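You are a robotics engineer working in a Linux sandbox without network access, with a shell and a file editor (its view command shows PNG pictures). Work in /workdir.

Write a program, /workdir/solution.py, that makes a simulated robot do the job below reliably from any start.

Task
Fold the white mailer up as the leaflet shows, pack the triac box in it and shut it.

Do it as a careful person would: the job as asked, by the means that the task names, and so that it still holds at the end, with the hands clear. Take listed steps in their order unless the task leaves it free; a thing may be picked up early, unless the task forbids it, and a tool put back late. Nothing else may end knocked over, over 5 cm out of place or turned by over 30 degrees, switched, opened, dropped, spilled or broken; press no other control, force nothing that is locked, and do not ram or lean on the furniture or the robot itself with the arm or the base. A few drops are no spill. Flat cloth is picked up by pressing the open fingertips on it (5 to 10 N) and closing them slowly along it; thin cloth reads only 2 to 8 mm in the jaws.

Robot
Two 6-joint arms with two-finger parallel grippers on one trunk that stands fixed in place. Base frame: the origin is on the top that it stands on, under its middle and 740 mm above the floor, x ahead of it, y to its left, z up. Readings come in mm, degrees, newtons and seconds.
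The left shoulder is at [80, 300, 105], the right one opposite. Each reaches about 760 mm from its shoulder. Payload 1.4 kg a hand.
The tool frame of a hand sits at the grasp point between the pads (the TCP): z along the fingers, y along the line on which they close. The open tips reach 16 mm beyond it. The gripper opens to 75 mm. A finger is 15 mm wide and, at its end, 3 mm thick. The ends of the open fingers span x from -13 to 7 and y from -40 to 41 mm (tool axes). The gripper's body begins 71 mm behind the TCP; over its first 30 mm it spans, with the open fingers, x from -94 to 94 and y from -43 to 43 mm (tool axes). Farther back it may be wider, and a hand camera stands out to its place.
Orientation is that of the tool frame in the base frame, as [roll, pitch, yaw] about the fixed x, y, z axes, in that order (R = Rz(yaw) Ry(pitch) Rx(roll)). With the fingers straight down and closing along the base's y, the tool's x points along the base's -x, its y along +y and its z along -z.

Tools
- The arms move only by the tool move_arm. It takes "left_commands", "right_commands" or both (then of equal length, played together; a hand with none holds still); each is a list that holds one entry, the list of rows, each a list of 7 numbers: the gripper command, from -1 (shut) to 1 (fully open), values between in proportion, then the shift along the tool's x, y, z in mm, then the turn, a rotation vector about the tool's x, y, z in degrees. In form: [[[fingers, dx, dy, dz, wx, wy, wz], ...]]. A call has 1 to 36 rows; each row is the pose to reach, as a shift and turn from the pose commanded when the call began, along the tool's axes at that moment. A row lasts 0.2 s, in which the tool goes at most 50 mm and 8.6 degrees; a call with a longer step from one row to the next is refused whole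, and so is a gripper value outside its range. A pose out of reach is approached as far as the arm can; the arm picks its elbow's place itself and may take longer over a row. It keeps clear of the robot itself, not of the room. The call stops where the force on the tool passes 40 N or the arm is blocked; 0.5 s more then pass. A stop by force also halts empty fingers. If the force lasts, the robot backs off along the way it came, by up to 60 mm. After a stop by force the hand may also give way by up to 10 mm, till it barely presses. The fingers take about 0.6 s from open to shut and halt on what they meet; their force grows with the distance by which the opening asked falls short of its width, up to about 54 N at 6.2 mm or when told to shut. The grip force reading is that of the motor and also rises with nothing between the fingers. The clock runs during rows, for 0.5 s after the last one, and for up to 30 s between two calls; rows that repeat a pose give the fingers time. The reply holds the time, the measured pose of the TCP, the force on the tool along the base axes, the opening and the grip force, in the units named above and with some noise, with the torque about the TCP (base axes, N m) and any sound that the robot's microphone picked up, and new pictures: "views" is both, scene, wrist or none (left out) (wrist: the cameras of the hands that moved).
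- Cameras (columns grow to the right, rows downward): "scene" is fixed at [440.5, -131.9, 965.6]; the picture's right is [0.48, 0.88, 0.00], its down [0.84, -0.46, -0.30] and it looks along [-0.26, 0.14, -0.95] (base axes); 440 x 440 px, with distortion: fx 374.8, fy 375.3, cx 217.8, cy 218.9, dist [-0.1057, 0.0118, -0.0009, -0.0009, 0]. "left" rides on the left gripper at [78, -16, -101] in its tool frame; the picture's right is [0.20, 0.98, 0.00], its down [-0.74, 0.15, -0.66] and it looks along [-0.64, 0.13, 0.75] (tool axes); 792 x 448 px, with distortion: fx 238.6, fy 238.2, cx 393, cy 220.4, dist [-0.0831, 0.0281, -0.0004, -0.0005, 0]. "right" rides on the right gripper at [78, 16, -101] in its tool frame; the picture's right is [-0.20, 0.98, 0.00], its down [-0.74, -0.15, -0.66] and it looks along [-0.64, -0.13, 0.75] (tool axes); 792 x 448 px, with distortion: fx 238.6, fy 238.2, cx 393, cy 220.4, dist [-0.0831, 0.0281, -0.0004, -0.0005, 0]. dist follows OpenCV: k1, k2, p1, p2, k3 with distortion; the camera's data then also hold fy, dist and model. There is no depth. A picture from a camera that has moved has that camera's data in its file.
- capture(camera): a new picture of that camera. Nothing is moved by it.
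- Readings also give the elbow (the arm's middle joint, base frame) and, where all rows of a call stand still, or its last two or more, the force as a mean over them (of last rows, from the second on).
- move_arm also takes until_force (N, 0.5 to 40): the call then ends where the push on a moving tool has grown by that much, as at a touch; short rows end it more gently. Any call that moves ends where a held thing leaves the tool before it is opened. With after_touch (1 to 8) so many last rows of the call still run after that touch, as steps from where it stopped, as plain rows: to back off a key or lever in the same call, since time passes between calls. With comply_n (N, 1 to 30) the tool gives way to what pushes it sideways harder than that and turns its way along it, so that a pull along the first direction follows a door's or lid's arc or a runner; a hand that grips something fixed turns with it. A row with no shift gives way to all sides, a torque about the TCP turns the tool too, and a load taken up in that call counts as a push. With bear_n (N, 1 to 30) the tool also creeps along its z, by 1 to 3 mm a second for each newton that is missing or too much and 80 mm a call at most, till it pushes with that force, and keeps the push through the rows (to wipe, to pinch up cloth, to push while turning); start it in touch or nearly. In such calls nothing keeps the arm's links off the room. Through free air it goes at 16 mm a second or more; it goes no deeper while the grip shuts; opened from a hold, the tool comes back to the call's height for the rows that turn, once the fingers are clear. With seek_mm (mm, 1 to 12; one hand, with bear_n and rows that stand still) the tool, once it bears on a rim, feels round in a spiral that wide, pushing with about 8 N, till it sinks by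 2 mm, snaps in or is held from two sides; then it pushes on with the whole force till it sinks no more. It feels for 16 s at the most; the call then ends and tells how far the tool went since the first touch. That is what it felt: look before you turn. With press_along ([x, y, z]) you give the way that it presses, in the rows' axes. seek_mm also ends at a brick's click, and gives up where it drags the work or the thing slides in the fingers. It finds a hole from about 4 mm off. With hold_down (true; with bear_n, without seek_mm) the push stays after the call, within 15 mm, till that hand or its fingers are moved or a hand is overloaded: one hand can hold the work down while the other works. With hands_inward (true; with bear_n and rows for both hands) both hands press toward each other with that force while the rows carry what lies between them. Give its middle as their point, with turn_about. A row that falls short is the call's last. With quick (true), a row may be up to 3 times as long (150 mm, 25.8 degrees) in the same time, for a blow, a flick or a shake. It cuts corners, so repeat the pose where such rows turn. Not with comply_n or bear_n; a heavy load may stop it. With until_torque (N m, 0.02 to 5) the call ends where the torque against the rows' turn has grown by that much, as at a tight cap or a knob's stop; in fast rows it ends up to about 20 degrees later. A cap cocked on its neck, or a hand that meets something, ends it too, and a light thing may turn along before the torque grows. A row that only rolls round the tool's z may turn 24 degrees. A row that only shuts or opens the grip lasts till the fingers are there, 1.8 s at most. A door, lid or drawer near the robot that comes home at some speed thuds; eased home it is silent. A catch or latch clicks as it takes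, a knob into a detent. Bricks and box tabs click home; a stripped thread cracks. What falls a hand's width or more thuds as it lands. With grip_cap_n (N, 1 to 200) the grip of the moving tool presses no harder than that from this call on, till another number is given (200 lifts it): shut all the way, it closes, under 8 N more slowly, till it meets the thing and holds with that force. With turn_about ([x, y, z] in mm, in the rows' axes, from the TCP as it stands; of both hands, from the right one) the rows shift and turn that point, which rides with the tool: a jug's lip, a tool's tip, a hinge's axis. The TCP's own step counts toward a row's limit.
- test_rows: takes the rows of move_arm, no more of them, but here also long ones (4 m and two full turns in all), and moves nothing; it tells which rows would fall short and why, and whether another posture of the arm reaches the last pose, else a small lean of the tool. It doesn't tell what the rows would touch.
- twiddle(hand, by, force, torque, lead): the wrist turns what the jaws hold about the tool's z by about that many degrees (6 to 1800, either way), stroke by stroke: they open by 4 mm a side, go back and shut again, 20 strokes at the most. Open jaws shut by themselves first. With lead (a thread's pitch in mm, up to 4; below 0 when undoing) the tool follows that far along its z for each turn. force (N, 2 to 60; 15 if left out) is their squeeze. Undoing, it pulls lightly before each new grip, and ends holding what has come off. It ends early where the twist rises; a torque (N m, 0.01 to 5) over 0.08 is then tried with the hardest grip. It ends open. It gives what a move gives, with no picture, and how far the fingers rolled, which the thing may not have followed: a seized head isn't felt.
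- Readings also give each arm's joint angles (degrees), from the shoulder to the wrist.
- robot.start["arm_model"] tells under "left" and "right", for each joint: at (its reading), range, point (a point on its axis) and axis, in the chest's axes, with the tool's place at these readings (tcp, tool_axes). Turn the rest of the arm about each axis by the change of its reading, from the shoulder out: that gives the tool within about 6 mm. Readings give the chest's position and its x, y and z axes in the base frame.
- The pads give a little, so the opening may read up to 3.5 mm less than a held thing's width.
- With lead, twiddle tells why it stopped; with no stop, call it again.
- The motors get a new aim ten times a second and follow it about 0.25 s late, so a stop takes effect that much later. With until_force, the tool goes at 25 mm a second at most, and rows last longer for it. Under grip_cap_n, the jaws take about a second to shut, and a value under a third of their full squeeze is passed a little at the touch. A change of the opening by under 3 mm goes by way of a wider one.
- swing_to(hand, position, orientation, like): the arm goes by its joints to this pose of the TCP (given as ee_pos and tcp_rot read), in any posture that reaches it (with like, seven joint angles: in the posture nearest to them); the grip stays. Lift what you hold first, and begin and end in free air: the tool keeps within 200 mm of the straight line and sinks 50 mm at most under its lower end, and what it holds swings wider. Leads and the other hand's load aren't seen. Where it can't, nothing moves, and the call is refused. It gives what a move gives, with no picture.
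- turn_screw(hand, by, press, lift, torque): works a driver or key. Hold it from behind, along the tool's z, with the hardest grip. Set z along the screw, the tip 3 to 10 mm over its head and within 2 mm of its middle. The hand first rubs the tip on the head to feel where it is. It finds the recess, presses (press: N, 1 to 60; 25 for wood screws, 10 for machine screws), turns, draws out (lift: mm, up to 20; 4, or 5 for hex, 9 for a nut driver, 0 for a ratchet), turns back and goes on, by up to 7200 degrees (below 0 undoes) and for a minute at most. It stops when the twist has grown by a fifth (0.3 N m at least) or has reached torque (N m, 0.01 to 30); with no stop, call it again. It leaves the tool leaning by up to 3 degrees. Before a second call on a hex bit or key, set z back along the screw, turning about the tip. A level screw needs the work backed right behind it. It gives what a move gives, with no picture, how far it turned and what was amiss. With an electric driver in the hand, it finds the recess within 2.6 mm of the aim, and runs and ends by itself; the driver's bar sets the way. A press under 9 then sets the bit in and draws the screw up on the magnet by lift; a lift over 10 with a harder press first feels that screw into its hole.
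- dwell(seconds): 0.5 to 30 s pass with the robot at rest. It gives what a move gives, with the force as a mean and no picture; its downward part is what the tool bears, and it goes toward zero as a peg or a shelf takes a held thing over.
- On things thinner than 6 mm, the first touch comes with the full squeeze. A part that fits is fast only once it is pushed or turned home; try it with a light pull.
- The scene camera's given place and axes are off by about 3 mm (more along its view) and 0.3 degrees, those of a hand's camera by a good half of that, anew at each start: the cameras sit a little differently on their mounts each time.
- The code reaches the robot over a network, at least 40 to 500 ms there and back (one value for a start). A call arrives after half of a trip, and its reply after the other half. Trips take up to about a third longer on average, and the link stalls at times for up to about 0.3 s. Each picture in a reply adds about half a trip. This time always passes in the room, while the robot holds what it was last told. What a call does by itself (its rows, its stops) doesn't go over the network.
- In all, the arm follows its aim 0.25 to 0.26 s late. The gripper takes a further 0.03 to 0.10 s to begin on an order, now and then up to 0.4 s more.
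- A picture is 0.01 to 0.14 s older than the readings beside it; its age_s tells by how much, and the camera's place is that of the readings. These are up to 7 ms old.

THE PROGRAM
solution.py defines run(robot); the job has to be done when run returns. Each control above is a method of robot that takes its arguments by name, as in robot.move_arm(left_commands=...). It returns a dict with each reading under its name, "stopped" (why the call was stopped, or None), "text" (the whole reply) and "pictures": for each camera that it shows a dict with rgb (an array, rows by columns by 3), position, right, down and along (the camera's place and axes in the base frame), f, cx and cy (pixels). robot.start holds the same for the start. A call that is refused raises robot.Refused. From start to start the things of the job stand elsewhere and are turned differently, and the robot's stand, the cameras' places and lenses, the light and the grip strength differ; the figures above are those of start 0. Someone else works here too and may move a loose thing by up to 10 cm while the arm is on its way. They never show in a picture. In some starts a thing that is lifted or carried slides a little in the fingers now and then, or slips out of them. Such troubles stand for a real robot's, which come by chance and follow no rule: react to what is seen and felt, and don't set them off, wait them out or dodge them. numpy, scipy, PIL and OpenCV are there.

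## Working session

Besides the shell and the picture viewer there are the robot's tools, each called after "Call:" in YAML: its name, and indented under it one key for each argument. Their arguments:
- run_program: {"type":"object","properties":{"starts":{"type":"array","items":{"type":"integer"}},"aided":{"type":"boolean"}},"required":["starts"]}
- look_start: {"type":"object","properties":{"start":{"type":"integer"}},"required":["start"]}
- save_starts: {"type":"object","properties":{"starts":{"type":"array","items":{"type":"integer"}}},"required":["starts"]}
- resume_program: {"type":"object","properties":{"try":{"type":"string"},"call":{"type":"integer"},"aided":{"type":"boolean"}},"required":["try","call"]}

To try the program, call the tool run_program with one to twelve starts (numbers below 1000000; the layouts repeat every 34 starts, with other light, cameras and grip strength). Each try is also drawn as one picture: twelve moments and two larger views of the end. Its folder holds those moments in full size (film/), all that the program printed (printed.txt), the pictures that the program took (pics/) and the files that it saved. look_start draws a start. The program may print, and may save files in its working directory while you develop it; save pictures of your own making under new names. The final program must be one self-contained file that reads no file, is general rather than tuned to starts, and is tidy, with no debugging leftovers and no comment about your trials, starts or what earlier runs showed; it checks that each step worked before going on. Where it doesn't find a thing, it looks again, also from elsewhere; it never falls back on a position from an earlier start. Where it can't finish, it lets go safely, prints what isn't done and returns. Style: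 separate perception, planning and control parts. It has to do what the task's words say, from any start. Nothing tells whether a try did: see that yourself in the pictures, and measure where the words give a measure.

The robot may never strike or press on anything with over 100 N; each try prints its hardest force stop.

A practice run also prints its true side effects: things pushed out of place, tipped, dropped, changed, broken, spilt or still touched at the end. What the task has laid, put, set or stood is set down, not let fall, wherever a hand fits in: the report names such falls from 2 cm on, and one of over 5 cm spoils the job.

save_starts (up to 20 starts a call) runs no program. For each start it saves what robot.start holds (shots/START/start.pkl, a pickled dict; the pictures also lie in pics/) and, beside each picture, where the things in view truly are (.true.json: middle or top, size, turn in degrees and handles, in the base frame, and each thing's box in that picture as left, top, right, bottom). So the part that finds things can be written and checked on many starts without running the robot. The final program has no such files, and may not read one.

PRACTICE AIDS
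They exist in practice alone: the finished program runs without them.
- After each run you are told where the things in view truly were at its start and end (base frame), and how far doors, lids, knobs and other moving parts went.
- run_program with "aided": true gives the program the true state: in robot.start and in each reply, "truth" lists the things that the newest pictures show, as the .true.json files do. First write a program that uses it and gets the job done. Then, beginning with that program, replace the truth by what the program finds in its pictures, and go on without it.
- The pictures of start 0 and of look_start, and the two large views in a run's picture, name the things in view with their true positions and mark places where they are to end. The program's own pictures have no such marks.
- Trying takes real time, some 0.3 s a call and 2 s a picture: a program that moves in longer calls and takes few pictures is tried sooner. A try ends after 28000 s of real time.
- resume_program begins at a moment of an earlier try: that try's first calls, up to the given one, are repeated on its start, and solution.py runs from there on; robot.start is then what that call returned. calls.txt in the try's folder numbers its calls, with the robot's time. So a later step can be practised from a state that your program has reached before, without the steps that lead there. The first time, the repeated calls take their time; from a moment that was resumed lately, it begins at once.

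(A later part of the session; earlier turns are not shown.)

```bash
cd /workdir; ls; wc -l src/*.py; cat dev/harness.py; cat mk; cat o; ls runs | tail -20
```

```text
bak
dev
mk
o
pics
runs
shots
solution.py
src
start0
v
  286 src/p1_geometry.py
  467 src/p2_perception.py
  399 src/p3_planning.py
  127 src/p4_control.py
  688 src/p5_job.py
 1967 total
"""Dev only: logs, records and checkpoints round the solution's classes."""
import sys,os,glob,pickle,time,inspect,traceback
import numpy as np
NAME={'floor':'M','front':'F','back':'B','lid':'L','flap':'T'}
for s in ('left','right'):
    for n,k in (('front ear','fe'),('back ear','be'),('outer wall','o'),('wall top','t'),('inner wall','i'),('wing','w')): NAME[s+' '+n]=s[0]+k
TRUE={'front':'front wall','back':'back wall','flap':'tuck flap','left wing':'left lid wing','right wing':'right lid wing'}
def truth_of(r,old=None):
    T={t['name']:t for t in r.get('truth',[])};out=dict(old or {});out['fresh']=set()
    for n in NAME:
        t=T.get('white mailer '+TRUE.get(n,n))
        if t: out[n]=t['now'];out['fresh'].add(n)
    m=T.get('white mailer')
    if m:
        A=[(0,0)];B=[m['centre'][:2]] if m['size'][2]<5 else [];A=A[:len(B)]
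        for k,p in (('front wall',(0,-51.5)),('back wall',(0,51.5)),('left outer wall',(-88.1,0)),('right outer wall',(88.1,0))):
            if 'white mailer '+k in T: A.append(p);B.append(T['white mailer '+k]['pivot'][:2])
        if not A: A=[(0,0)];B=[m['centre'][:2]]
        A=np.array(A,float);B=np.array(B,float);a=A-A.mean(0);b=B-B.mean(0);y0=np.radians(m['yaw'])
        y=np.arctan2((a[:,0]*b[:,1]-a[:,1]*b[:,0]).sum()+1e4*np.sin(y0),(a*b).sum()+1e4*np.cos(y0));c,s=np.cos(y),np.sin(y)
        out['place']=np.r_[B.mean(0)-np.array([[c,-s],[s,c]])@A.mean(0),np.degrees(y)];out['tilt']=m['tilt'];out['fresh'].add('place')
    if 'triac box' in T: out['triac']=T['triac box'];out['fresh'].add('triac')
    return out
def signature(r): return [r['clock'],*r['left_ee_pos'],*r['right_ee_pos']]
def ints(v): return ','.join(str(int(round(x))) for x in v)
def install(S,robot,resume=None,stop=None,verbose=range(20),quiet=()):
    out=open('out.txt','w',buffering=1);st=dict(n=0,truth={},ops=[],step='',seen={},depth=0,pics=0)
    def say(*a): print(*a,file=out)
    S.print=say
    class R:
        Refused=robot.Refused;start=robot.start
        def __getattr__(s,k):
            def f(**kw):
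                r=getattr(robot,k)(**kw);st['n']+=1;st['truth']=truth_of(r,st['truth']);st['sig']=signature(r) if 'left_ee_pos' in r else st.get('sig')
                open('replies.txt','a').write('#%d %s %s %s\n'%(st['n'],st['step'],k,r.get('text','')))
                for l in r.get('text','').split('\n'):
                    if 'out of reach' in l or l.startswith('heard') or l.startswith('stopped') or 'leant' in l: say('  !#%d'%st['n'],l.replace('approached as far as the arm can','')[:150])
                return r
            return f
    job=S.Job(R());first=0;st['truth']=truth_of(robot.start)
    if not resume and robot.start['clock']>1:
        best=None
        for f in glob.glob('/workdir/runs/*/ck??.pkl'):
            d=pickle.load(open(f,'rb'))
            if 'sig' in d:
                e=np.abs(np.subtract(d['sig'],signature(robot.start))).sum()
                if best is None or e<best[0]: best=e,f
        say('resumed',best[1].split('/')[-2],round(best[0],1));resume=best[1]
    if resume:
        f=resume if isinstance(resume,str) else glob.glob('/workdir/runs/%03d_*%s'%(resume[0],resume[2] if len(resume)>2 else ''))[0]+'/ck%02d.pkl'%resume[1]
        d=pickle.load(open(f,'rb'));first=int(f[-6:-4])
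        job.tracker.__dict__.update(d['tracker']);job.arms.__dict__.update(d['arms']);job.__dict__.update(d['job']);st['n']=d['n'];st['truth']=truth_of(robot.start,d['truth'])
    tr=job.tracker;ops=st['ops'];ops.append(('state',pickle.dumps({k:v for k,v in tr.__dict__.items() if k!='fit'})))
    def changes():
        t=st['truth'];s=''
        for n,k in NAME.items():
            if n in t and abs(t[n]-st['seen'].get(n,0))>1.5: s+=' %s%d'%(k,round(t[n]));st['seen'][n]=t[n]
        if 'place' in t and (abs(t['place']-st['seen'].get('place',0)).max()>2.5 or t['tilt']>3): s+=' @%s t%d'%(ints(t['place']),t['tilt']);st['seen']['place']=t['place']
        return s
    def wrap_op(name):
        f=getattr(S.Tracker,name)
        def g(self,*a,**k):
            def rel():
                v=a[0];return S.apply(S.invert(self.mailer())@S.posture(v.camera,v.joints+self.joint_error(v.camera)).tool,S.TIP) if name=='update' and v.camera else 0
            st['depth']+=1;r0=name=='update' and rel()
            try: r=f(self,*a,**k)
            finally: st['depth']-=1
            if st['depth']: return r
            if name=='view':
                ops.append((name,(a[0],{k:v for k,v in a[1].items() if k!='rgb'},*a[2:]),st['n'],dict(st['truth']),st['step']))
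                import cv2;os.makedirs('views',exist_ok=True);cv2.imwrite('views/%03d.png'%st['n'],a[1]['rgb'][:,:,::-1])
            elif name=='update':
                ops.append((name,k.get('search',False),r));t=st['truth'];fit=getattr(self,'fit',(0,0,0));self.fit=(0,0,0)
                s=' #%d %s%s %s %d/%d/%d'%(st['n'],'SRL'[a[0].camera],'?' if k.get('search') else '','ok' if r else 'NO',fit[0],100*fit[1],100*fit[2])
                if a[0].camera and r: s+=' d%d'%np.linalg.norm(rel()-r0)
                if 'place' in t['fresh']: e=self.place()-t['place'];e[2]=S.wrapped(e[2]);s+=' e'+ints(e)
                elif 'place' not in t:
                    s+=' @'+ints(self.place())
                    for n,v in self.angles().items():
                        if abs(v-st['seen'].get(n,0))>3: s+=' %s%d'%(NAME[n],round(v));st['seen'][n]=v
                s+=''.join(' %s%+d'%(NAME[n],round(v-t[n]))+'?'*int(self.spreads()[n]>10) for n,v in self.angles().items() if n in t['fresh'] and abs(v-t[n])>5)
                if not (quiet and st['step'] in quiet) or not r: say(s,'|'+changes())
            else: ops.append((name,a,k))
            return r
        setattr(tr,name,g.__get__(tr))
    for n in ('expect_fold','expect_place','loosen','follow_arm','view','update'): wrap_op(n)
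    move=job.arms.move
    def logged(side,targets,**k):
        try: move(side,targets,**k)
        finally:
            if st['step'] in verbose:
                t=targets[-1];m=np.array([side,1,1]);Fi=S.invert(job.frame());p=S.apply(Fi@job.arms.tool(side),t.tip);r=job.arms.reply
                who=[f.function for f in inspect.stack()[1:4] if f.function not in ('go','<lambda>')][0]
                say('   %s#%d %s %s e%s F%s w%d'%(who[:9],st['n'],'.RL'[side],ints(p*m),ints((p-S.apply(Fi@t.tool,t.tip))*m),ints(m*(Fi[:3,:3]@r[S.HAND[side]+'_force'])),job.arms.width(side))+changes())
    job.arms.move=logged
    see=job.see_triac
    def see_logged(cam,guess,reach,*a):
        ops.append(('triac',guess,reach));r=see(cam,guess,reach,*a);t=st['truth'].get('triac')
        say(' #%d triac'%st['n'],'SRL'[cam],r and ints(job.triac),t and ints([*t['centre'],t['yaw']]));return r
    job.see_triac=see_logged
    fe=job.find_edge
    def fe_logged():
        e=fe();say(' edge',e);return e
    job.find_edge=fe_logged
    steps=job.steps();attempt=job.attempt
    def att(name,step):
        i=[n for n,_ in steps].index(name)
        if i<first: return True
        st['step']=i
        pickle.dump(dict(sig=st.get('sig') or signature(robot.start),n=st['n'],truth=st['truth'],tracker={k:v for k,v in tr.__dict__.items() if not callable(v) and k!='fit'},arms={k:v for k,v in job.arms.__dict__.items() if k in('command','opening','adrift')},
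                         job={k:v for k,v in job.__dict__.items() if k not in('tracker','arms','st') and not callable(v)}),open('ck%02d.pkl'%i,'wb'))
        pickle.dump(ops,open('ops.pkl','wb'))
        if stop is not None and i>stop: return False
        say('%d %s #%d %s'%(i,name,st['n'],time.strftime('%H:%M')),changes())
        return attempt(name,step)
    job.attempt=att;job.log=say;job.st=st
    return job
def run(S,robot,tries=None,**k):
    job=install(S,robot,**k)
    if tries: job.TRIES=tries
    try: job.run()
    except Exception: job.log(traceback.format_exc()[-900:])
    finally:
        pickle.dump(job.st['ops'],open('ops.pkl','wb'));t=job.st['truth'];job.log('end #%d'%job.st['n'],time.strftime('%H:%M'),'err',*[ints(10*job.tracker.mean[job.tracker.OFFSET[s]]) for s in (-1,1)])
#!/usr/bin/env python
"""mk final | mk key=value ...   builds solution.py"""
import sys; sys.path.insert(0,'/workdir/dev'); import build
if sys.argv[1:]==['final']: open('/workdir/solution.py','w').write(build.source())
else:
    open('/workdir/solution.py','w').write(build.source()+'''

def run(robot):
    import sys; sys.path.insert(0,'/workdir/dev'); import harness
    class S:
        def __getattr__(s,k): return globals()[k]
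        def __setattr__(s,k,v): globals()[k]=v
    harness.run(S(),robot,%s)
'''%','.join(sys.argv[1:]))
compile(open('/workdir/solution.py').read(),'s','exec')
#!/usr/bin/env python
"""o [run] [suffix] [steps in full, e.g. 3,4 | last] [steps with looks]"""
import sys,glob,re,time
a=sys.argv[1:]+['']*4
run=int(a[0]) if a[0].strip('-') else max(int(d.split('/')[-1].split('_')[0]) for d in glob.glob('/workdir/runs/*_*'))
print(time.strftime('%H:%M'))
for d in sorted(glob.glob('/workdir/runs/%03d_*%s'%(run,a[1].strip('-')))):
    print('==',d.split('/')[-1]);L=open(d+'/out.txt').read().split('\n');step=-1
    last=max([int(l.split()[0]) for l in L if re.match(r'\d+ ',l)] or [0])
    full=[last] if a[2]=='last' else [int(x) for x in a[2].split(',') if x.strip('-')];looks=full+[int(x) for x in a[3].split(',') if x]
    line=''
    for l in L:
        if re.match(r'\d+ ',l):
            step=int(l.split()[0]);m=re.match(r'\d+ .* (#\d+) (\d\d:\d\d)(.*)',l)
            if line: print(line)
            line='%d%s%s'%(step,m[1],m[3]);state={}
            if step in looks: print(line);line=''
            continue
        if l.startswith('   '):
            if step in full: print(re.sub(r'^ +(\w{4})\w*',r' \1',l))
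            elif step>=0:
                ch=re.search(r' w\d+( .*)',l)
                if ch and step not in looks:
                    for t in re.findall(r' (@\S+ t\d+|[A-Za-z]+-?\d+)',ch[1]):
                        k=re.match(r'@|[A-Za-z]+',t)[0];line=re.sub(r' %s'%(r'@\S+ t\d+' if k=='@' else k+r'-?\d+(?= |$)'),'',line)+' '+t
        elif l.startswith(' #'):
            if step in looks: print(l.rstrip('| '))
            elif ' NO ' in l and step>0: line+=' NO'+l.split()[0]
            elif re.search(r' d(\d\d+)',l) and step>0: line+=' (%s%s)'%(l.split()[0],re.search(r' d\d+',l)[0])
            if step not in looks and '|' in l:
                for t in re.findall(r' (@\S+ t\d+|[A-Za-z]+-?\d+)',l.split('|')[1]):
                    k=re.match(r'@|[A-Za-z]+',t)[0];line=re.sub(r' %s'%(r'@\S+ t\d+' if k=='@' else k+r'-?\d+(?= |$)'),'',line)+' '+t
        elif l.startswith('  !') and step not in looks: line+=' '+re.sub(r'\(1 is at the shoulder\)|hand ','',l.strip())[:70 if 'stopped' in l else 26]
        elif l.startswith(' edge'): line+=l
        elif l.strip():
            if line: print(line);line=''
            print(re.sub(r'(Not done: [^;]*).*',r'\1',l))
    if line: print(line)
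    p=open(d+'/printed.txt').read() if glob.glob(d+'/printed.txt') else ''
    if 'Traceback' in p: print(p[-500:])
050_start13
050_start22
050_start27
050_start33
050_start37
050_start4
050_start6
050_start9
051_start34
051_start35
051_start36
051_start42
051_start44
051_start46
051_start49
051_start54
051_start55
051_start59
051_start60
051_start62
```

```bash
cd /workdir; cat src/p1_geometry.py src/p3_planning.py
```

```text
"""Fold the white mailer up, pack the triac box in it and shut it.

The parts are geometry, perception, planning, control and the job itself.
Lengths are in mm, angles in degrees and forces in N.
"""
import re
from collections import namedtuple
from contextlib import suppress
from functools import lru_cache

import cv2
import numpy as np
from scipy.ndimage import gaussian_filter1d, maximum_filter1d
from scipy.sparse.csgraph import dijkstra
from scipy.spatial.transform import Rotation

# ======================================================================================
# Geometry: poses, the robot's shape and the mailer's pattern
# ======================================================================================

LEFT, RIGHT = -1, 1
SIDES = (LEFT, RIGHT)
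HAND = {LEFT: "left", RIGHT: "right"}
X, Y, Z = np.eye(3)


def unit(vector):
    return np.asarray(vector, float) / np.linalg.norm(vector)


def cos_sin(angle):
    return np.cos(np.radians(angle)), np.sin(np.radians(angle))


def wrapped(angle):
    return (angle + 180) % 360 - 180


def turned(vector):
    """The rotation matrix of a rotation vector."""
    return cv2.Rodrigues(np.radians(np.asarray(vector, float)))[0]


def pose(rotation, place):
    result = np.eye(4)
    result[:3, :3], result[:3, 3] = rotation, place
    return result


def invert(frame):
    return pose(frame[:3, :3].T, -frame[:3, :3].T @ frame[:3, 3])


def apply(frame, points):
    return np.asarray(points, float) @ frame[:3, :3].T + frame[:3, 3]


def about(axis, point, angle):
    rotation = turned(np.asarray(axis) * angle)
    return pose(rotation, point - rotation @ point)


def on_table(x, y, yaw):
    return pose(turned(Z * yaw), (x, y, 0))


def turn_between(start, end):
    return Rotation.from_matrix(start[:3, :3].T @ end[:3, :3]).as_rotvec(degrees=True)


def blend(start, end, share):
    rotation = start[:3, :3] @ turned(share * turn_between(start, end))
    return pose(rotation, start[:3, 3] + share * (end[:3, 3] - start[:3, 3]))


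def block(xs, ys, zs):
    return np.array([(x, y, z) for x in xs for y in ys for z in zs], float)


def cylinder(start, end, radius):
    along = unit(np.subtract(end, start))
    across = radius * unit(np.cross(along, (0.3, 0.5, 0.8)))
    ring = np.array([turned(along * angle) @ across for angle in range(0, 360, 45)])
    return np.r_[ring + start, ring + end]


def filled(corners):
    """The corners of a convex part, and points on the lines between them."""
    first, second = np.triu_indices(len(corners), 1)
    return np.linspace(corners[first], corners[second], 5).reshape(-1, 3)


def inside(polygon, points):
    (x0, y0), (x1, y1) = polygon.T, np.roll(polygon, -1, 0).T
    x, y = points[:, :1], points[:, 1:2]
    crosses = ((y0 > y) != (y1 > y)) & (x < x0 + (x1 - x0) * (y - y0) / (y1 - y0 + 1e-9))
    return crosses.sum(1) % 2 == 1


# ---- The arms -------------------------------------------------------------------------

JOINT_POINTS = np.array([(60, 0, 64), (80, 0, 105), (80, 0, 369),
                         (325, 0, 429), (399, 0, 429), (434, 0, 429)], float)
JOINT_REST = np.array([0, 0, 90, 0, 90, 0.0])
JOINT_LOW = np.array([-148, -88, 2, -88, 2, -118.0])
JOINT_HIGH = np.array([173, 118, 175, 88, 178, 118.0])
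SERVO_GIVE = np.degrees(1 / np.array([80, 80, 80, 10, 10, 10.0]))  # degrees per N m, shown by the readings
GEAR_GIVE = np.array([0.06, 0.06, 0.06, 1, 1, 1])                  # degrees per N m, not shown by them
HAND_WEIGHT = 11.0
HAND_CENTRE = np.array([-30, 0, -110.0])
TIP = np.array([0, 0, 16.0])
HAND_CAMERA = {side: pose(turned(11.6 * side * Z) @ turned(-41 * Y) @ turned(90 * Z), (78, 16 * side, -101))
               for side in SIDES}
FULLY_OPEN = 75.0
FINGER_SECTIONS = ((16, -7, 2.3), (-5, -25, 6), (-25, -42, 11.5), (-36, -58, 17), (-45, -93, 22), (-54, -93, 25))
POST = (((0, 0, 0), (0, 0, 35), 52), ((0, 0, 35), (0, 0, 75), 38), ((0, 0, 75), (-170, 0, 700), 22))
BASE_PLATE = block((25, 95), (200, 400), (0, 12))

HAND_BOXES = (((-45, -45, -45), (7, 45, 16)), ((-94, -45, -300), (10, 45, -45)), ((10, -45, -150), (120, 45, -75)))

Posture = namedtuple("Posture", "tool points axes motor")
Obstacle = namedtuple("Obstacle", "frame low high")


def posture(side, joints):
    """The tool's pose, a point and the axis of each joint, and the far end of the wrist's motor."""
    shift = -300 * side * Y
    frame, points, axes = np.eye(4), [], []
    for point, axis, angle in zip(JOINT_POINTS + shift, (side * Z, Y, Y, Y, -side * Z, side * X),
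                                  joints - JOINT_REST):
        points.append(apply(frame, point))
        axes.append(frame[:3, :3] @ axis)
        frame = frame @ about(axis, point, angle)
    tool = frame @ pose(turned(90 * Y), shift + (565.3, 0, 385))
    return Posture(tool, np.array(points), np.array(axes), points[4] - 100 * side * axes[4])


def joints_for(side, tool):
    """The joint angles that give the tool this pose, with the elbow up."""
    wrist = apply(tool, (-44, 0, -166.3)) - (60, -300 * side, 105)
    yaw = np.degrees(np.arctan2(wrist[1], wrist[0]))
    local = turned(-yaw * Z) @ tool[:3, :3]
    swing = np.degrees(np.arcsin(np.clip(local[1, 2], -1, 1)))
    pitch = (np.degrees(np.arctan2(-local[2, 2], local[0, 2])) + 90) % 360 - 90
    jaws = (turned(pitch * Y) @ turned(swing * Z)).T @ local[:, 1]
    out = np.hypot(*wrist[:2]) - 20 - 74 * cos_sin(pitch)[0]
    up = wrist[2] + 74 * cos_sin(pitch)[1]
    upper, fore = 264, np.hypot(245, 60)
    bend = np.arccos(np.clip((out ** 2 + up ** 2 - upper ** 2 - fore ** 2) / (2 * upper * fore), -1, 1))
    shoulder = np.degrees(np.arctan2(out, up) - np.arctan2(fore * np.sin(bend), upper + fore * np.cos(bend)))
    elbow = np.degrees(bend + np.arctan2(60, 245))
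    return np.array([side * yaw, shoulder, elbow, pitch + 90 - shoulder - elbow, 90 - side * swing,
                     side * np.degrees(np.arctan2(jaws[2], jaws[1]))])


def joint_torques(arm, point, force):
    """What a force at a point of the tool makes of torque at the joints, in N m."""
    return np.cross(arm.axes, apply(arm.tool, point) - arm.points) @ force / 1000


def sag(side, joints):
    """How far the gears give under the weight of the hand."""
    return GEAR_GIVE * joint_torques(posture(side, joints), HAND_CENTRE, -HAND_WEIGHT * Z)


def hand_parts(side, width):
    """Convex parts of the fingers and the gripper's body, then of the camera, in the tool's axes."""
    fingers = [np.concatenate([block((back, 6.5), (sign * width / 2, sign * (width / 2 + thick)), (z,))
                               for z, back, thick in pair])
               for sign in SIDES for pair in zip(FINGER_SECTIONS, FINGER_SECTIONS[1:])]
    body = [block((-94, 10), (-43, 43), (-51, -80)), cylinder((-44, 0, -80), (-44, 0, -195), 35)]
    camera = [cylinder((74, 16 * side, -97), (98, 21 * side, -125), 22),
              cylinder((-15, 0, -125), (90, 16 * side, -122), 8)]
    return fingers + body, camera


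def hand_points(side):
    """Points all over the hand, its fingers shut and half open."""
    points = np.concatenate([filled(part) for width in (0, 45) for part in sum(hand_parts(side, width), [])])
    return points[np.unique(np.round(points / 22), axis=0, return_index=True)[1]]


HAND_POINTS = {side: hand_points(side) for side in SIDES}


def arm_links(arm):
    """The links as (start, end, radius), from the table to the wrist's motor."""
    points = [arm.points[0] * (1, 1, 0), *arm.points[1:5], arm.motor]
    return list(zip(points, points[1:], (48, 42, 40, 36, 32)))


def outer_points(side, arm):
    """Points all over the hand and the wrist."""
    rings = 32 * np.array([arm.axes[3], np.cross(arm.axes[3], arm.axes[4])])
    wrist = np.linspace(arm.points[4], arm.motor, 3)[1:, None] + np.r_[rings, -rings]
    return np.r_[apply(arm.tool, HAND_POINTS[side]), wrist.reshape(-1, 3)]


# ---- The mailer -----------------------------------------------------------------------
# Its frame lies under the middle of its floor, with x along the length and y toward the lid.

CARD = 3.0
HALF_LENGTH, HALF_WIDTH, WALL_HEIGHT = 88.1, 51.5, 51.0
EAR_HINGE, WING_HINGE, LID_HINGE, FLAP_HINGE = 85.0, 76.7, 99.6, 199.0
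SLOT = 81.75
LOCKED_SIDE = (89.5, 82, 98)  # outer wall, wall top and inner wall with the tab in its slot
TRIAC_SIZE = (100.0, 52.0, 28.0)

Panel = namedtuple("Panel", "parent hinge axis outline")


def panel(parent, hinge, axis, outline):
    return Panel(parent, np.array([*hinge, CARD / 2]), np.asarray(axis, float), np.array(outline, float))


def both_halves(points):
    return points + [(-x, y) for x, y in reversed(points)]


EAR = np.array([(85, 54.5), (129.5, 54.5), (132.5, 57.5), (132.5, 81.5), (108, 96.6), (85, 97.2)])
MIDDLE_PANELS = {
    "floor": panel(None, (0, 0), X, both_halves([(HALF_LENGTH, -HALF_WIDTH), (HALF_LENGTH, HALF_WIDTH)])),
    "front": panel("floor", (0, -HALF_WIDTH), -X,
                   both_halves([(3.4, -89.5), (8.9, -93.5), (11, -100), (85, -100), (85, -HALF_WIDTH)])),
    "back": panel("floor", (0, HALF_WIDTH), X, both_halves([(85, HALF_WIDTH), (85, LID_HINGE)])),
    "lid": panel("back", (0, LID_HINGE), X, both_halves([(WING_HINGE, LID_HINGE), (WING_HINGE, FLAP_HINGE)])),
    "flap": panel("lid", (0, FLAP_HINGE), X,
                  both_halves([(72.5, FLAP_HINGE), (72.5, 223), (70, 232), (64, 239), (55, 241.5)])),
}
SIDE_PANELS = {
    "front ear": panel("front", (EAR_HINGE, 0), -Y, EAR * (1, -1)),
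    "back ear": panel("back", (EAR_HINGE, 0), -Y, EAR),
    "outer wall": panel("floor", (HALF_LENGTH, 0), -Y,
                        [(HALF_LENGTH, -52.8), (136.2, -52.8), (136.2, 52.8), (HALF_LENGTH, 52.8)]),
    "wall top": panel("outer wall", (136.2, 0), -Y, [(136.2, -48), (143.2, -48), (143.2, 48), (136.2, 48)]),
    "inner wall": panel("wall top", (143.2, 0), -Y, [(143.2, -48), (189.5, -45.5), (189.5, 45.5), (143.2, 48)]),
    "wing": panel("lid", (WING_HINGE, 0), -Y,
                  [(WING_HINGE, 102.5), (82, 103), (90, 106.7), (97.5, 112.6), (104.3, 120.5), (110.3, 130.3),
                   (116.3, 144), (116.3, 178.5), (WING_HINGE, 193.3)]),
}
RIGHT_HALF = {**MIDDLE_PANELS, **SIDE_PANELS}


def own(side, name):
    """The full name of a panel on this side."""
    return f"{HAND[side]} {name}" if name in SIDE_PANELS else name


PANELS = {own(side, name): Panel(own(side, p.parent), p.hinge * (side, 1, 1), p.axis * (1, side, 1),
                                 p.outline * (side, 1))
          for side in SIDES for name, p in RIGHT_HALF.items()}
NAMES = list(PANELS)
HINGES = NAMES[1:]


def panel_poses(angles, panels=PANELS):
    """The pose of each panel in the mailer's frame, for the given angles of its hinges."""
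    poses = {}
    for name, p in panels.items():
        poses[name] = poses[p.parent] @ about(p.axis, p.hinge, angles.get(name, 0)) if p.parent else np.eye(4)
    return poses


def rides_on(name, hinge):
    return name is not None and (name == hinge or rides_on(PANELS[name].parent, hinge))


def rim_samples(spacing=4):
    """Points round all panels: (panel's number, point, direction, outward normal, whether the card is cut)."""
    samples = []
    for number, p in enumerate(PANELS.values()):
        for start, end in zip(p.outline, np.roll(p.outline, -1, 0)):
            count = max(1, round(np.linalg.norm(end - start) / spacing))
            points = start + np.outer((np.arange(count) + 0.5) / count, end - start)
            along = unit(end - start)
            outward = np.array([along[1], -along[0]])
            if inside(p.outline, points + 0.2 * outward).all():
                outward = -outward
            joined = np.any([inside(other.outline, points + 0.3 * outward) for other in PANELS.values()], 0)
            samples += [(number, (*point, 0), (*along, 0), (*outward, 0), not hinge)
                        for point, hinge in zip(points, joined)]
    return [np.array(column) for column in zip(*samples)]


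RIM = rim_samples()
RIDES = np.array([[rides_on(name, hinge) for hinge in HINGES] for name in NAMES])


# ======================================================================================
# Planning: where the hands go. Keys lie in the mailer's frame and are written for the
# right hand; the left hand takes their mirror image.
# ======================================================================================

Key = namedtuple("Key", "turn place force width tip", defaults=((0, 0, 0), None, TIP))
Target = namedtuple("Target", "tool force width tip", defaults=((0, 0, 0), None, TIP))

DOWN = np.diag([1.0, -1, -1])
WALL_GRIP = np.array([40, -52.5, 26])


def along(out, forward=0):
    """Fingers down and closing along y, camera outward; the body leans out and to the front by so much."""
    return turned(forward * X) @ turned(out * Y) @ DOWN


def across(out, forward=0):
    """Fingers down and closing along x, camera to the front; the body leans out and to the front by so much."""
    return turned(out * Y) @ turned(forward * X) @ turned(-90 * Z) @ DOWN


def moved(key, shift, **changes):
    return key._replace(place=np.add(key.place, shift), **changes)


def target_of(key, frame, side=RIGHT):
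    mirror, swap = np.diag([side, 1, 1]), np.diag([1, side, 1])
    turn, tip = mirror @ key.turn @ swap, swap @ key.tip
    tool = frame @ pose(turn, mirror @ key.place - turn @ tip)
    return Target(tool, frame[:3, :3] @ mirror @ key.force, key.width, tip)


def panel_point(name, angles, point):
    """Where a point of the flat pattern's right half is, and which way the inside of its panel faces."""
    frame = panel_poses(angles, RIGHT_HALF)[name]
    return apply(frame, point), frame[:3, 2]


# ---- Free space -----------------------------------------------------------------------

SIDEWAYS = 435    # the arms keep this near the robot's middle, except to fetch a thing
ROUND_THINGS = 165  # the room that is left round a thing


def rest_target(side):
    return target_of(Key(turned(180 * Z) @ along(10), (340, -290 * side, 130), width=FULLY_OPEN), np.eye(4))


def room_for(side, joints, sideways=SIDEWAYS):
    """The least room of a posture: in mm to the post, the arms and the room, a joint's degree counting 4."""
    arm = posture(side, joints)
    hand = outer_points(side, arm)
    room = [4 * np.min([joints - JOINT_LOW, JOINT_HIGH - joints]), 4 * (joints[2] - 20), hand[:, 0].min() + 90,
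            sideways - abs(arm.points[2, 1]) - 50, sideways - np.abs(hand[:, 1]).max(), 230 - (side * hand[:, 1]).max()]
    forearm = np.linspace(arm.points[2], arm.points[4], 8)
    for points, girth, obstacles in ((hand, 0, [*POST, *arm_links(arm)[:2]]), (forearm, 40, POST)):
        for start, end, radius in obstacles:
            span = np.subtract(end, start)
            share = np.clip((points - start) @ span / (span @ span), 0, 1)
            room.append(np.linalg.norm(points - start - np.outer(share, span), axis=1).min() - radius - girth)
    return min(room)


def room_along(side, targets, sideways=SIDEWAYS):
    return min(room_for(side, joints_for(side, target.tool), sideways) for target in targets)
< truncated lines 355-387 >
...n (start, end) for way in (40, 90, 150)]
    stops = [joints for joints in backed if room_for(side, joints) > 15]
    stops += [joints for joints in view_postures(side)[0] if clearance(side, joints, obstacles) > 30]
    nodes = np.array([start, end] + stops)
    cost = (((nodes[:, None] - nodes) * (2, 2, 1.5, 1, 1, 0.6)) ** 2).sum(2) + 50 ** 2
    free = lru_cache(None)(lambda a, b: glide_is_free(side, nodes[a], nodes[b], obstacles))
    for _ in range(100):
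        following, way = dijkstra(cost, indices=1, return_predecessors=True)[1], [0]
        while way[-1] != 1:
            way.append(following[way[-1]])
        blocked = [leg for leg in zip(way, way[1:]) if not free(*leg)]
        if not blocked:
            for node in way[1:-1]:
                if free(way[way.index(node) - 1], way[way.index(node) + 1]):
                    way.remove(node)
            return [Target(posture(side, nodes[node]).tool) for node in way[1:-1]]
        for a, b in blocked:
            cost[a, b] = cost[b, a] = 1e9
    return []


def way_out(side, joints, obstacles):
    """The targets that draw the hand back from what it is near: along its fingers, or else more upward."""
    tool = posture(side, joints).tool
    if clearance(side, joints, obstacles) > 30 and tool[2, 3] > 70:
        return []
    backed = [[Target(pose(tool[:3, :3], tool[:3, 3] + 50 * unit(up * Z - tool[:3, 2])))] for up in (0, 1, 100)]
    return max(backed, key=lambda targets: min(room_along(side, targets), 10))


@lru_cache
def view_postures(side):
    """Postures that hold the hand over the table with its fingers more or less down."""
    found = []
    for joints in np.random.default_rng(0).uniform((-20, -25, 55, 0, 40, -105), (75, 50, 135, 80, 140, 105), (5000, 6)):
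        tool = posture(side, joints).tool
        if tool[2, 2] < -0.5 and 110 < tool[2, 3] < 270 and tool[0, 3] < 450:
            hand = outer_points(side, posture(side, joints))
            if hand[:, 2].min() > 95 and (side * hand[:, 1]).max() < 160 and room_for(side, joints) > 35:
                found.append((joints, tool))
    return [np.array(column) for column in zip(*found)]


def view_targets(side, spots, count, obstacles):
    """Poses from which the hand's camera sees the spots well, as unlike each other as they can be."""
    joints, tools = view_postures(side)
    eyes = tools @ HAND_CAMERA[side]
    x, y, z = np.moveaxis((spots - eyes[:, None, :3, 3]) @ eyes[:, :3, :3], -1, 0)
    shown = (np.abs(x) < 1.35 * z) & (y > -0.75 * z) & (y < np.where(np.abs(x) < 0.6 * z, -0.1, 0.4) * z)
    worth = shown * np.minimum(1, 220 / np.linalg.norm((x, y, z), axis=0))
    weights, novelty = np.ones(len(spots)), np.ones(len(joints))
    for _ in range(count):
        merit = worth @ weights * (1 + novelty)
        best = next(i for i in np.argsort(-merit) if clearance(side, joints[i], obstacles) > 50)
        weights *= 1 - 0.6 * shown[best]
        novelty = np.minimum(novelty, np.linalg.norm(joints - joints[best], axis=1) / 110)
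        yield Target(tools[best], width=0)


def table_spots(xs, ys):
    return block(np.linspace(*xs, 5), np.linspace(*ys, 6), (0,))


# ---- Sliding the flat blank by a fingertip in one of its slots ------------------------

class Drag:
    """One way of dragging the blank from its place toward a goal."""
    PLAY = 11  # the fingertip turns so far in the slot before the blank follows

    def __init__(self, side, slot, facing, finger, start, goal, room):
        self.side, self.start, self.goal = side, start, goal
        self.slot, self.outward = slot * SLOT * X, slot * X
        self.turn = turned(7 * finger * facing * Y) @ turned(90 * facing * Z) @ DOWN
        self.tip = np.array([-0.5, finger * (FULLY_OPEN / 2 + 1.2), TIP[2]])
        self.share = 0
        for share in np.linspace(0, 1, 11):
            if room_along(side, [self.target(share, 1, twist=self.twist(share)), self.target(share, 30)]) < room:
                break
            self.share = share

    def place(self, share):
        change = np.subtract(self.goal, self.start)
        return self.start + np.r_[change[:2] * min(1, 2 * share), wrapped(change[2]) * share]

    def twist(self, share):
        return np.sign(wrapped(self.goal[2] - self.start[2])) * min(self.PLAY, 100 * share)

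    def target(self, share, height, shift=0, force=(0, 0, 0), twist=0):
        key = Key(turned(twist * Z) @ self.turn, self.slot + shift * self.outward + height * Z, force, FULLY_OPEN, self.tip)
        return target_of(key, on_table(*self.place(share)))

    def hover(self):
        return self.target(0, 32)

    def enter(self):
        return [self.target(0, 8, -2), self.target(0, 3, -2, -3 * Z),
                *(self.target(0, 2, shift, 2.5 * self.outward - 3 * Z) for shift in (0, 2, 4))]

    def way(self):
        targets = []
        for share in np.linspace(0, self.share, 25)[1:]:
            step = self.target(share, 1).tool[:3, 3] - self.target(share - 0.01, 1).tool[:3, 3]
            pull = 2 * step / (np.linalg.norm(step) + 0.1) - 2.5 * Z
            targets.append(self.target(share, 1, twist=self.twist(share))._replace(force=pull))
        return targets + [self.target(self.share, 1, force=-2 * Z)]


def best_drag(start, goal):
    """The drag that gets farthest with room to spare; None if there is none."""
    for room in (24, 18, 10):
        drags = [Drag(side, slot, facing, finger, start, goal, room)
                 for side in SIDES for slot in SIDES for facing in SIDES for finger in SIDES]
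        best = max(drags, key=lambda drag: 1000 * drag.share + min(80, room_along(
            drag.side, [drag.target(share, 1) for share in (0, drag.share / 2, drag.share)])))
        if best.share:
            return best
    return None


# ---- The triac box --------------------------------------------------------------------

def triac_target(place, lean, lift, width=None):
    """The hand round the triac box at a place (x, y, yaw), lifted by so much."""
    return target_of(Key(along(lean), (0, 0, 9 + lift), width=width), on_table(*place))


def triac_way(side, places, lean):
    """Low over the table from place to place, in arcs round the arm's base."""
    base = np.array([60, -300 * side])
    polar = []
    for x, y, yaw in places:
        bearing = np.degrees(np.arctan2(y - base[1], x - base[0]))
        polar.append((np.linalg.norm((x, y) - base), bearing, wrapped(yaw - bearing - 180)))
    way = np.concatenate([np.linspace(start, end, 6) for start, end in zip(polar, polar[1:])])
    return [triac_target((*(base + radius * np.array(cos_sin(bearing))), roll + bearing + 180), lean, 9)
            for radius, bearing, roll in way]


def triac_grasp(side, place, routes, leans):
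    """The grasp, the lean and the route with the most room for picking the triac box up and carrying it."""
    sideways = max(SIDEWAYS, abs(place[1]) + ROUND_THINGS)

    def merit(choice):
        grasp, lean, route = choice
        ways = [triac_target(grasp, lean, lift) for lift in (75, 0)], triac_way(side, [grasp, *route], lean)
        return sum(min(room_along(side, way, sideways), 30) for way in ways) - abs(lean) / 3

    return max((((place[0], place[1], place[2] + flip), lean, route)
                for flip in (0, 180) for lean in leans for route in routes), key=merit)


# ---- Carrying the mailer by its front wall ---------------------------------------------

def work_place(edge, worker):
    """Where the mailer lies, its lid away from the robot, for this hand to work on its side."""
    return np.array([min(255, edge - 50), 43 * worker - 13, 270])


def carry_way(side, lean, start, end):
    return [target_of(Key(along(lean), WALL_GRIP + lift * Z), blend(start, end, share), side)
            for share, lift in [(share, 8) for share in np.linspace(0, 1, 12)] + [(1, 0)]]


def best_carrier(start, end, preferred):
    """The hand and its lean with the most room for carrying the mailer from one frame to another."""
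    def merit(choice):
        return min(room_along(choice[0], carry_way(*choice, start, end)), 25) + 10 * (choice[0] == preferred)

    return max(((side, lean) for side in SIDES for lean in (30, 15)), key=merit)


# ---- The long walls; these keys lie in a frame whose x points at the wall -------------

LongWall = namedtuple("LongWall", "name side y radius leans press_lean press")
BACK_WALL = LongWall("back", RIGHT, 0, 38, (62, 56, 37), 30, 17)
FRONT_WALL = LongWall("front", LEFT, 70, 39, (55, 55, 55), 55, 15.5)


def wall_key(wall, angle, force=0, outward_force=0, inset=0):
    """The shut fingertips on the outside of a long wall that stands at this angle."""
    cos, sin = cos_sin(angle)
    outward, inward = np.array([cos, 0, sin]), np.array([-sin, 0, cos])
    place = (HALF_WIDTH, wall.y, CARD / 2) + (wall.radius - inset) * outward - 3.5 * inward
    return Key(across(np.interp(angle, (48, 85, 135), wall.leans)), place, force * inward + outward_force * outward, 0)


def wall_press_key(wall, angle, force):
    """Pressing down on the wall at a slant at which neither the fingers slip on it nor the mailer on the table."""
    cos, sin = cos_sin((180 - angle) / 2)
    lean = wall.press_lean if angle > 140 else wall.leans[-1]
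    return wall_key(wall, angle)._replace(turn=across(lean), force=force * np.array([-sin, 0, -cos]))


def wall_contact(tip):
    """The angle of the long wall that the fingertips lean on, and their distance from its hinge."""
    x, z = tip[0] - HALF_WIDTH, tip[2] - CARD / 2
    return np.degrees(np.arctan2(z, x) + 2.5 / np.hypot(x, z)), np.hypot(x, z)


def lid_lever_key(angle, force):
    """Under the wing that overhangs the table, which levers lid and back wall up."""
    cos, sin = cos_sin(angle)
    return Key(across(57), (HALF_WIDTH + 118 * cos, 98, 118 * sin), force * np.array([-sin, 0, cos]), 0)


# ---- Ears, side walls, wings and flap -------------------------------------------------

STAND_BY = Key(along(25), (140, -20, 120))
OVER_THE_BOX = Key(along(18, 18), (45, -25, 90))


def ear_key(name, angles, angle, force=0, radius=40, gap=3):
    """The shut fingertips on the outside of an ear."""
    at_back = name == "back ear"
    place, inward = panel_point(name, {**angles, name: angle}, (EAR_HINGE + radius, 74 if at_back else -74, -gap))
    if at_back:
        turn = along(42, 28) if angle > 40 else along(50, 12 * (angle > 0))
    else:
        turn = along(np.interp(angle, (0, 60), (28, 45)))
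    return Key(turn, place, force * inward, 0)


def inner_wall_point(outer, top, inner, gap):
    return panel_point("inner wall", {"outer wall": outer, "wall top": top, "inner wall": inner}, (174, -7, -gap))


def side_lift_key(outer, top=8, width=0, gap=1.5):
    """A fingertip behind the inner wall raises the side; at the end the jaws open to straddle it."""
    place, inward = inner_wall_point(outer, top, 8, gap)
    turn = turned(15 * (outer < 70) * Z) @ across(54, np.interp(outer, (16, 40, 62, 85, 91), (0, 5, 12, 20, 28)))
    return Key(turn, place, min(2.5, outer / 20) * inward * (gap < 2), width, (0, width / 2 + 1.2, TIP[2]))


def side_hook_key(outer):
    """The lower finger behind an outer wall whose inner wall is already curled over, and lies in the open jaws."""
    place, _ = panel_point("outer wall", {"outer wall": outer}, (HALF_LENGTH + 30, -7, -3))
    return Key(across(50, 36), place, width=70, tip=(0, -35, TIP[2]))


def roll_over_keys():
    """One finger comes to lie on the outer wall while the other rolls the inner wall down into the box."""
    keys = []
    for top, inner, lean, force, outside in ((52, 10, 50, 3, 95.5), (74, 10, 40, 3, 92.5), (96, 10, 30, 3, 90.5),
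                                             (96, 27, 16, 3, 90.5), (96, 43, 3, 2, 90.5), (96, 57, -8, 1, 90.5)):
        place, inward = inner_wall_point(91, top, inner, 0)
        (cos, sin), reach = cos_sin(lean), outside - place[0]
        width = reach / cos if lean > 0 else reach * cos - (50 - place[2]) * sin
        keys.append(Key(across(lean, 36), place, force * inward, width, (0, width / 2, TIP[2])))
    return keys


def wing_key(angles, angle, force=0, width=50, gap=0, radius=28):
    """The front finger pushes the wing round; the other stays behind the lid, so that they can pinch both."""
    yaw = np.interp(angle, (30, 90), (22, 0))
    gap += 1.2 + 9 * np.tan(np.radians(max(0, yaw + 10 - angle)))
    pushed = np.interp(angle, (0, 10, 50, 100), (0, 1, 1, 0)) * (force > 0)
    angles = {"wing": angle, "lid": angles["lid"] + 3 * pushed, "back": angles["back"] + (91 - angles["back"]) * pushed}
    place, inward = panel_point("wing", angles, (WING_HINGE + radius, LID_HINGE + 38, -gap))
    return Key(turned(-yaw * Z) @ along(65), place, force * inward, width, (-7, width / 2 + 1.2, TIP[2]))


def flap_key(angles, angle, top, width=None, back_off=0):
    """The jaws on the tuck flap; the lid leans back as the flap is rolled over to its top angle."""
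    lid = np.interp(angle, (30, top), (angles["lid"], -20))
    place, _ = panel_point("flap", {**angles, "flap": angle, "lid": lid}, (45, FLAP_HINGE + 25, CARD / 2))
    turn = along(48, angle + lid + angles["back"] - 90)
    return Key(turn, place - back_off * turn[:, 2], np.interp(angle, (62, 82), (0, 3)) * Y, width)


# ---- Shutting the lid -----------------------------------------------------------------

TUCK_WAY = ((10, 76), (18, 86), (26, 96), (34, 106), (41, 113), (47, 116),
            (52, 117), (57, 117), (63, 116), (68, 114), (73, 110))  # angles of lid and flap
TUCK_WIDTH, TUCK_X, TUCK_LEVER, BACK_STOP = 35, -25, 26, 91.5
LID_AXIS = np.array([0, 50.3, 49.6])


def tuck_key(angles, flap_moment=0, lid_moment=0, gap=0, trim=(0, 0)):
    """The front finger on the flap, bending it under while it brings the lid down; moments in N mm."""
    place, inward = panel_point("flap", angles, (TUCK_X, FLAP_HINGE + TUCK_LEVER, -gap))
    _, shutting = panel_point("lid", angles, (0, 0, 0))
    depth, push = FLAP_HINGE - LID_HINGE, flap_moment / TUCK_LEVER
    rest = lid_moment - push * (depth * cos_sin(angles["flap"])[0] + TUCK_LEVER)
    radial = unit((place - LID_AXIS) * (0, 1, 1))
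    force = push * inward + (rest / 85 * shutting if rest > 0 else rest / depth * np.cross(inward, X))
    force += trim[1] * np.cross(X, radial) - trim[0] * radial
    return Key(along(40, max(angles["lid"] - 33, -5)), place, force, TUCK_WIDTH, (5, TUCK_WIDTH / 2, TIP[2]))


def about_lid_axis(point):
    """Distance from the lid's hinge, and the angle forward of the vertical."""
    _, y, z = np.subtract(point, LID_AXIS)
    return np.array([np.hypot(y, z), np.degrees(np.arctan2(-y, z))])


def lid_key(lid, forward, width, force):
    """The rear finger on top of the lid."""
    place, shutting = panel_point("lid", {"back": BACK_STOP, "lid": lid}, (TUCK_X, LID_HINGE + 78, 0))
    return Key(along(40, forward), place, force * shutting, width, (5, -width / 2, TIP[2]))
```

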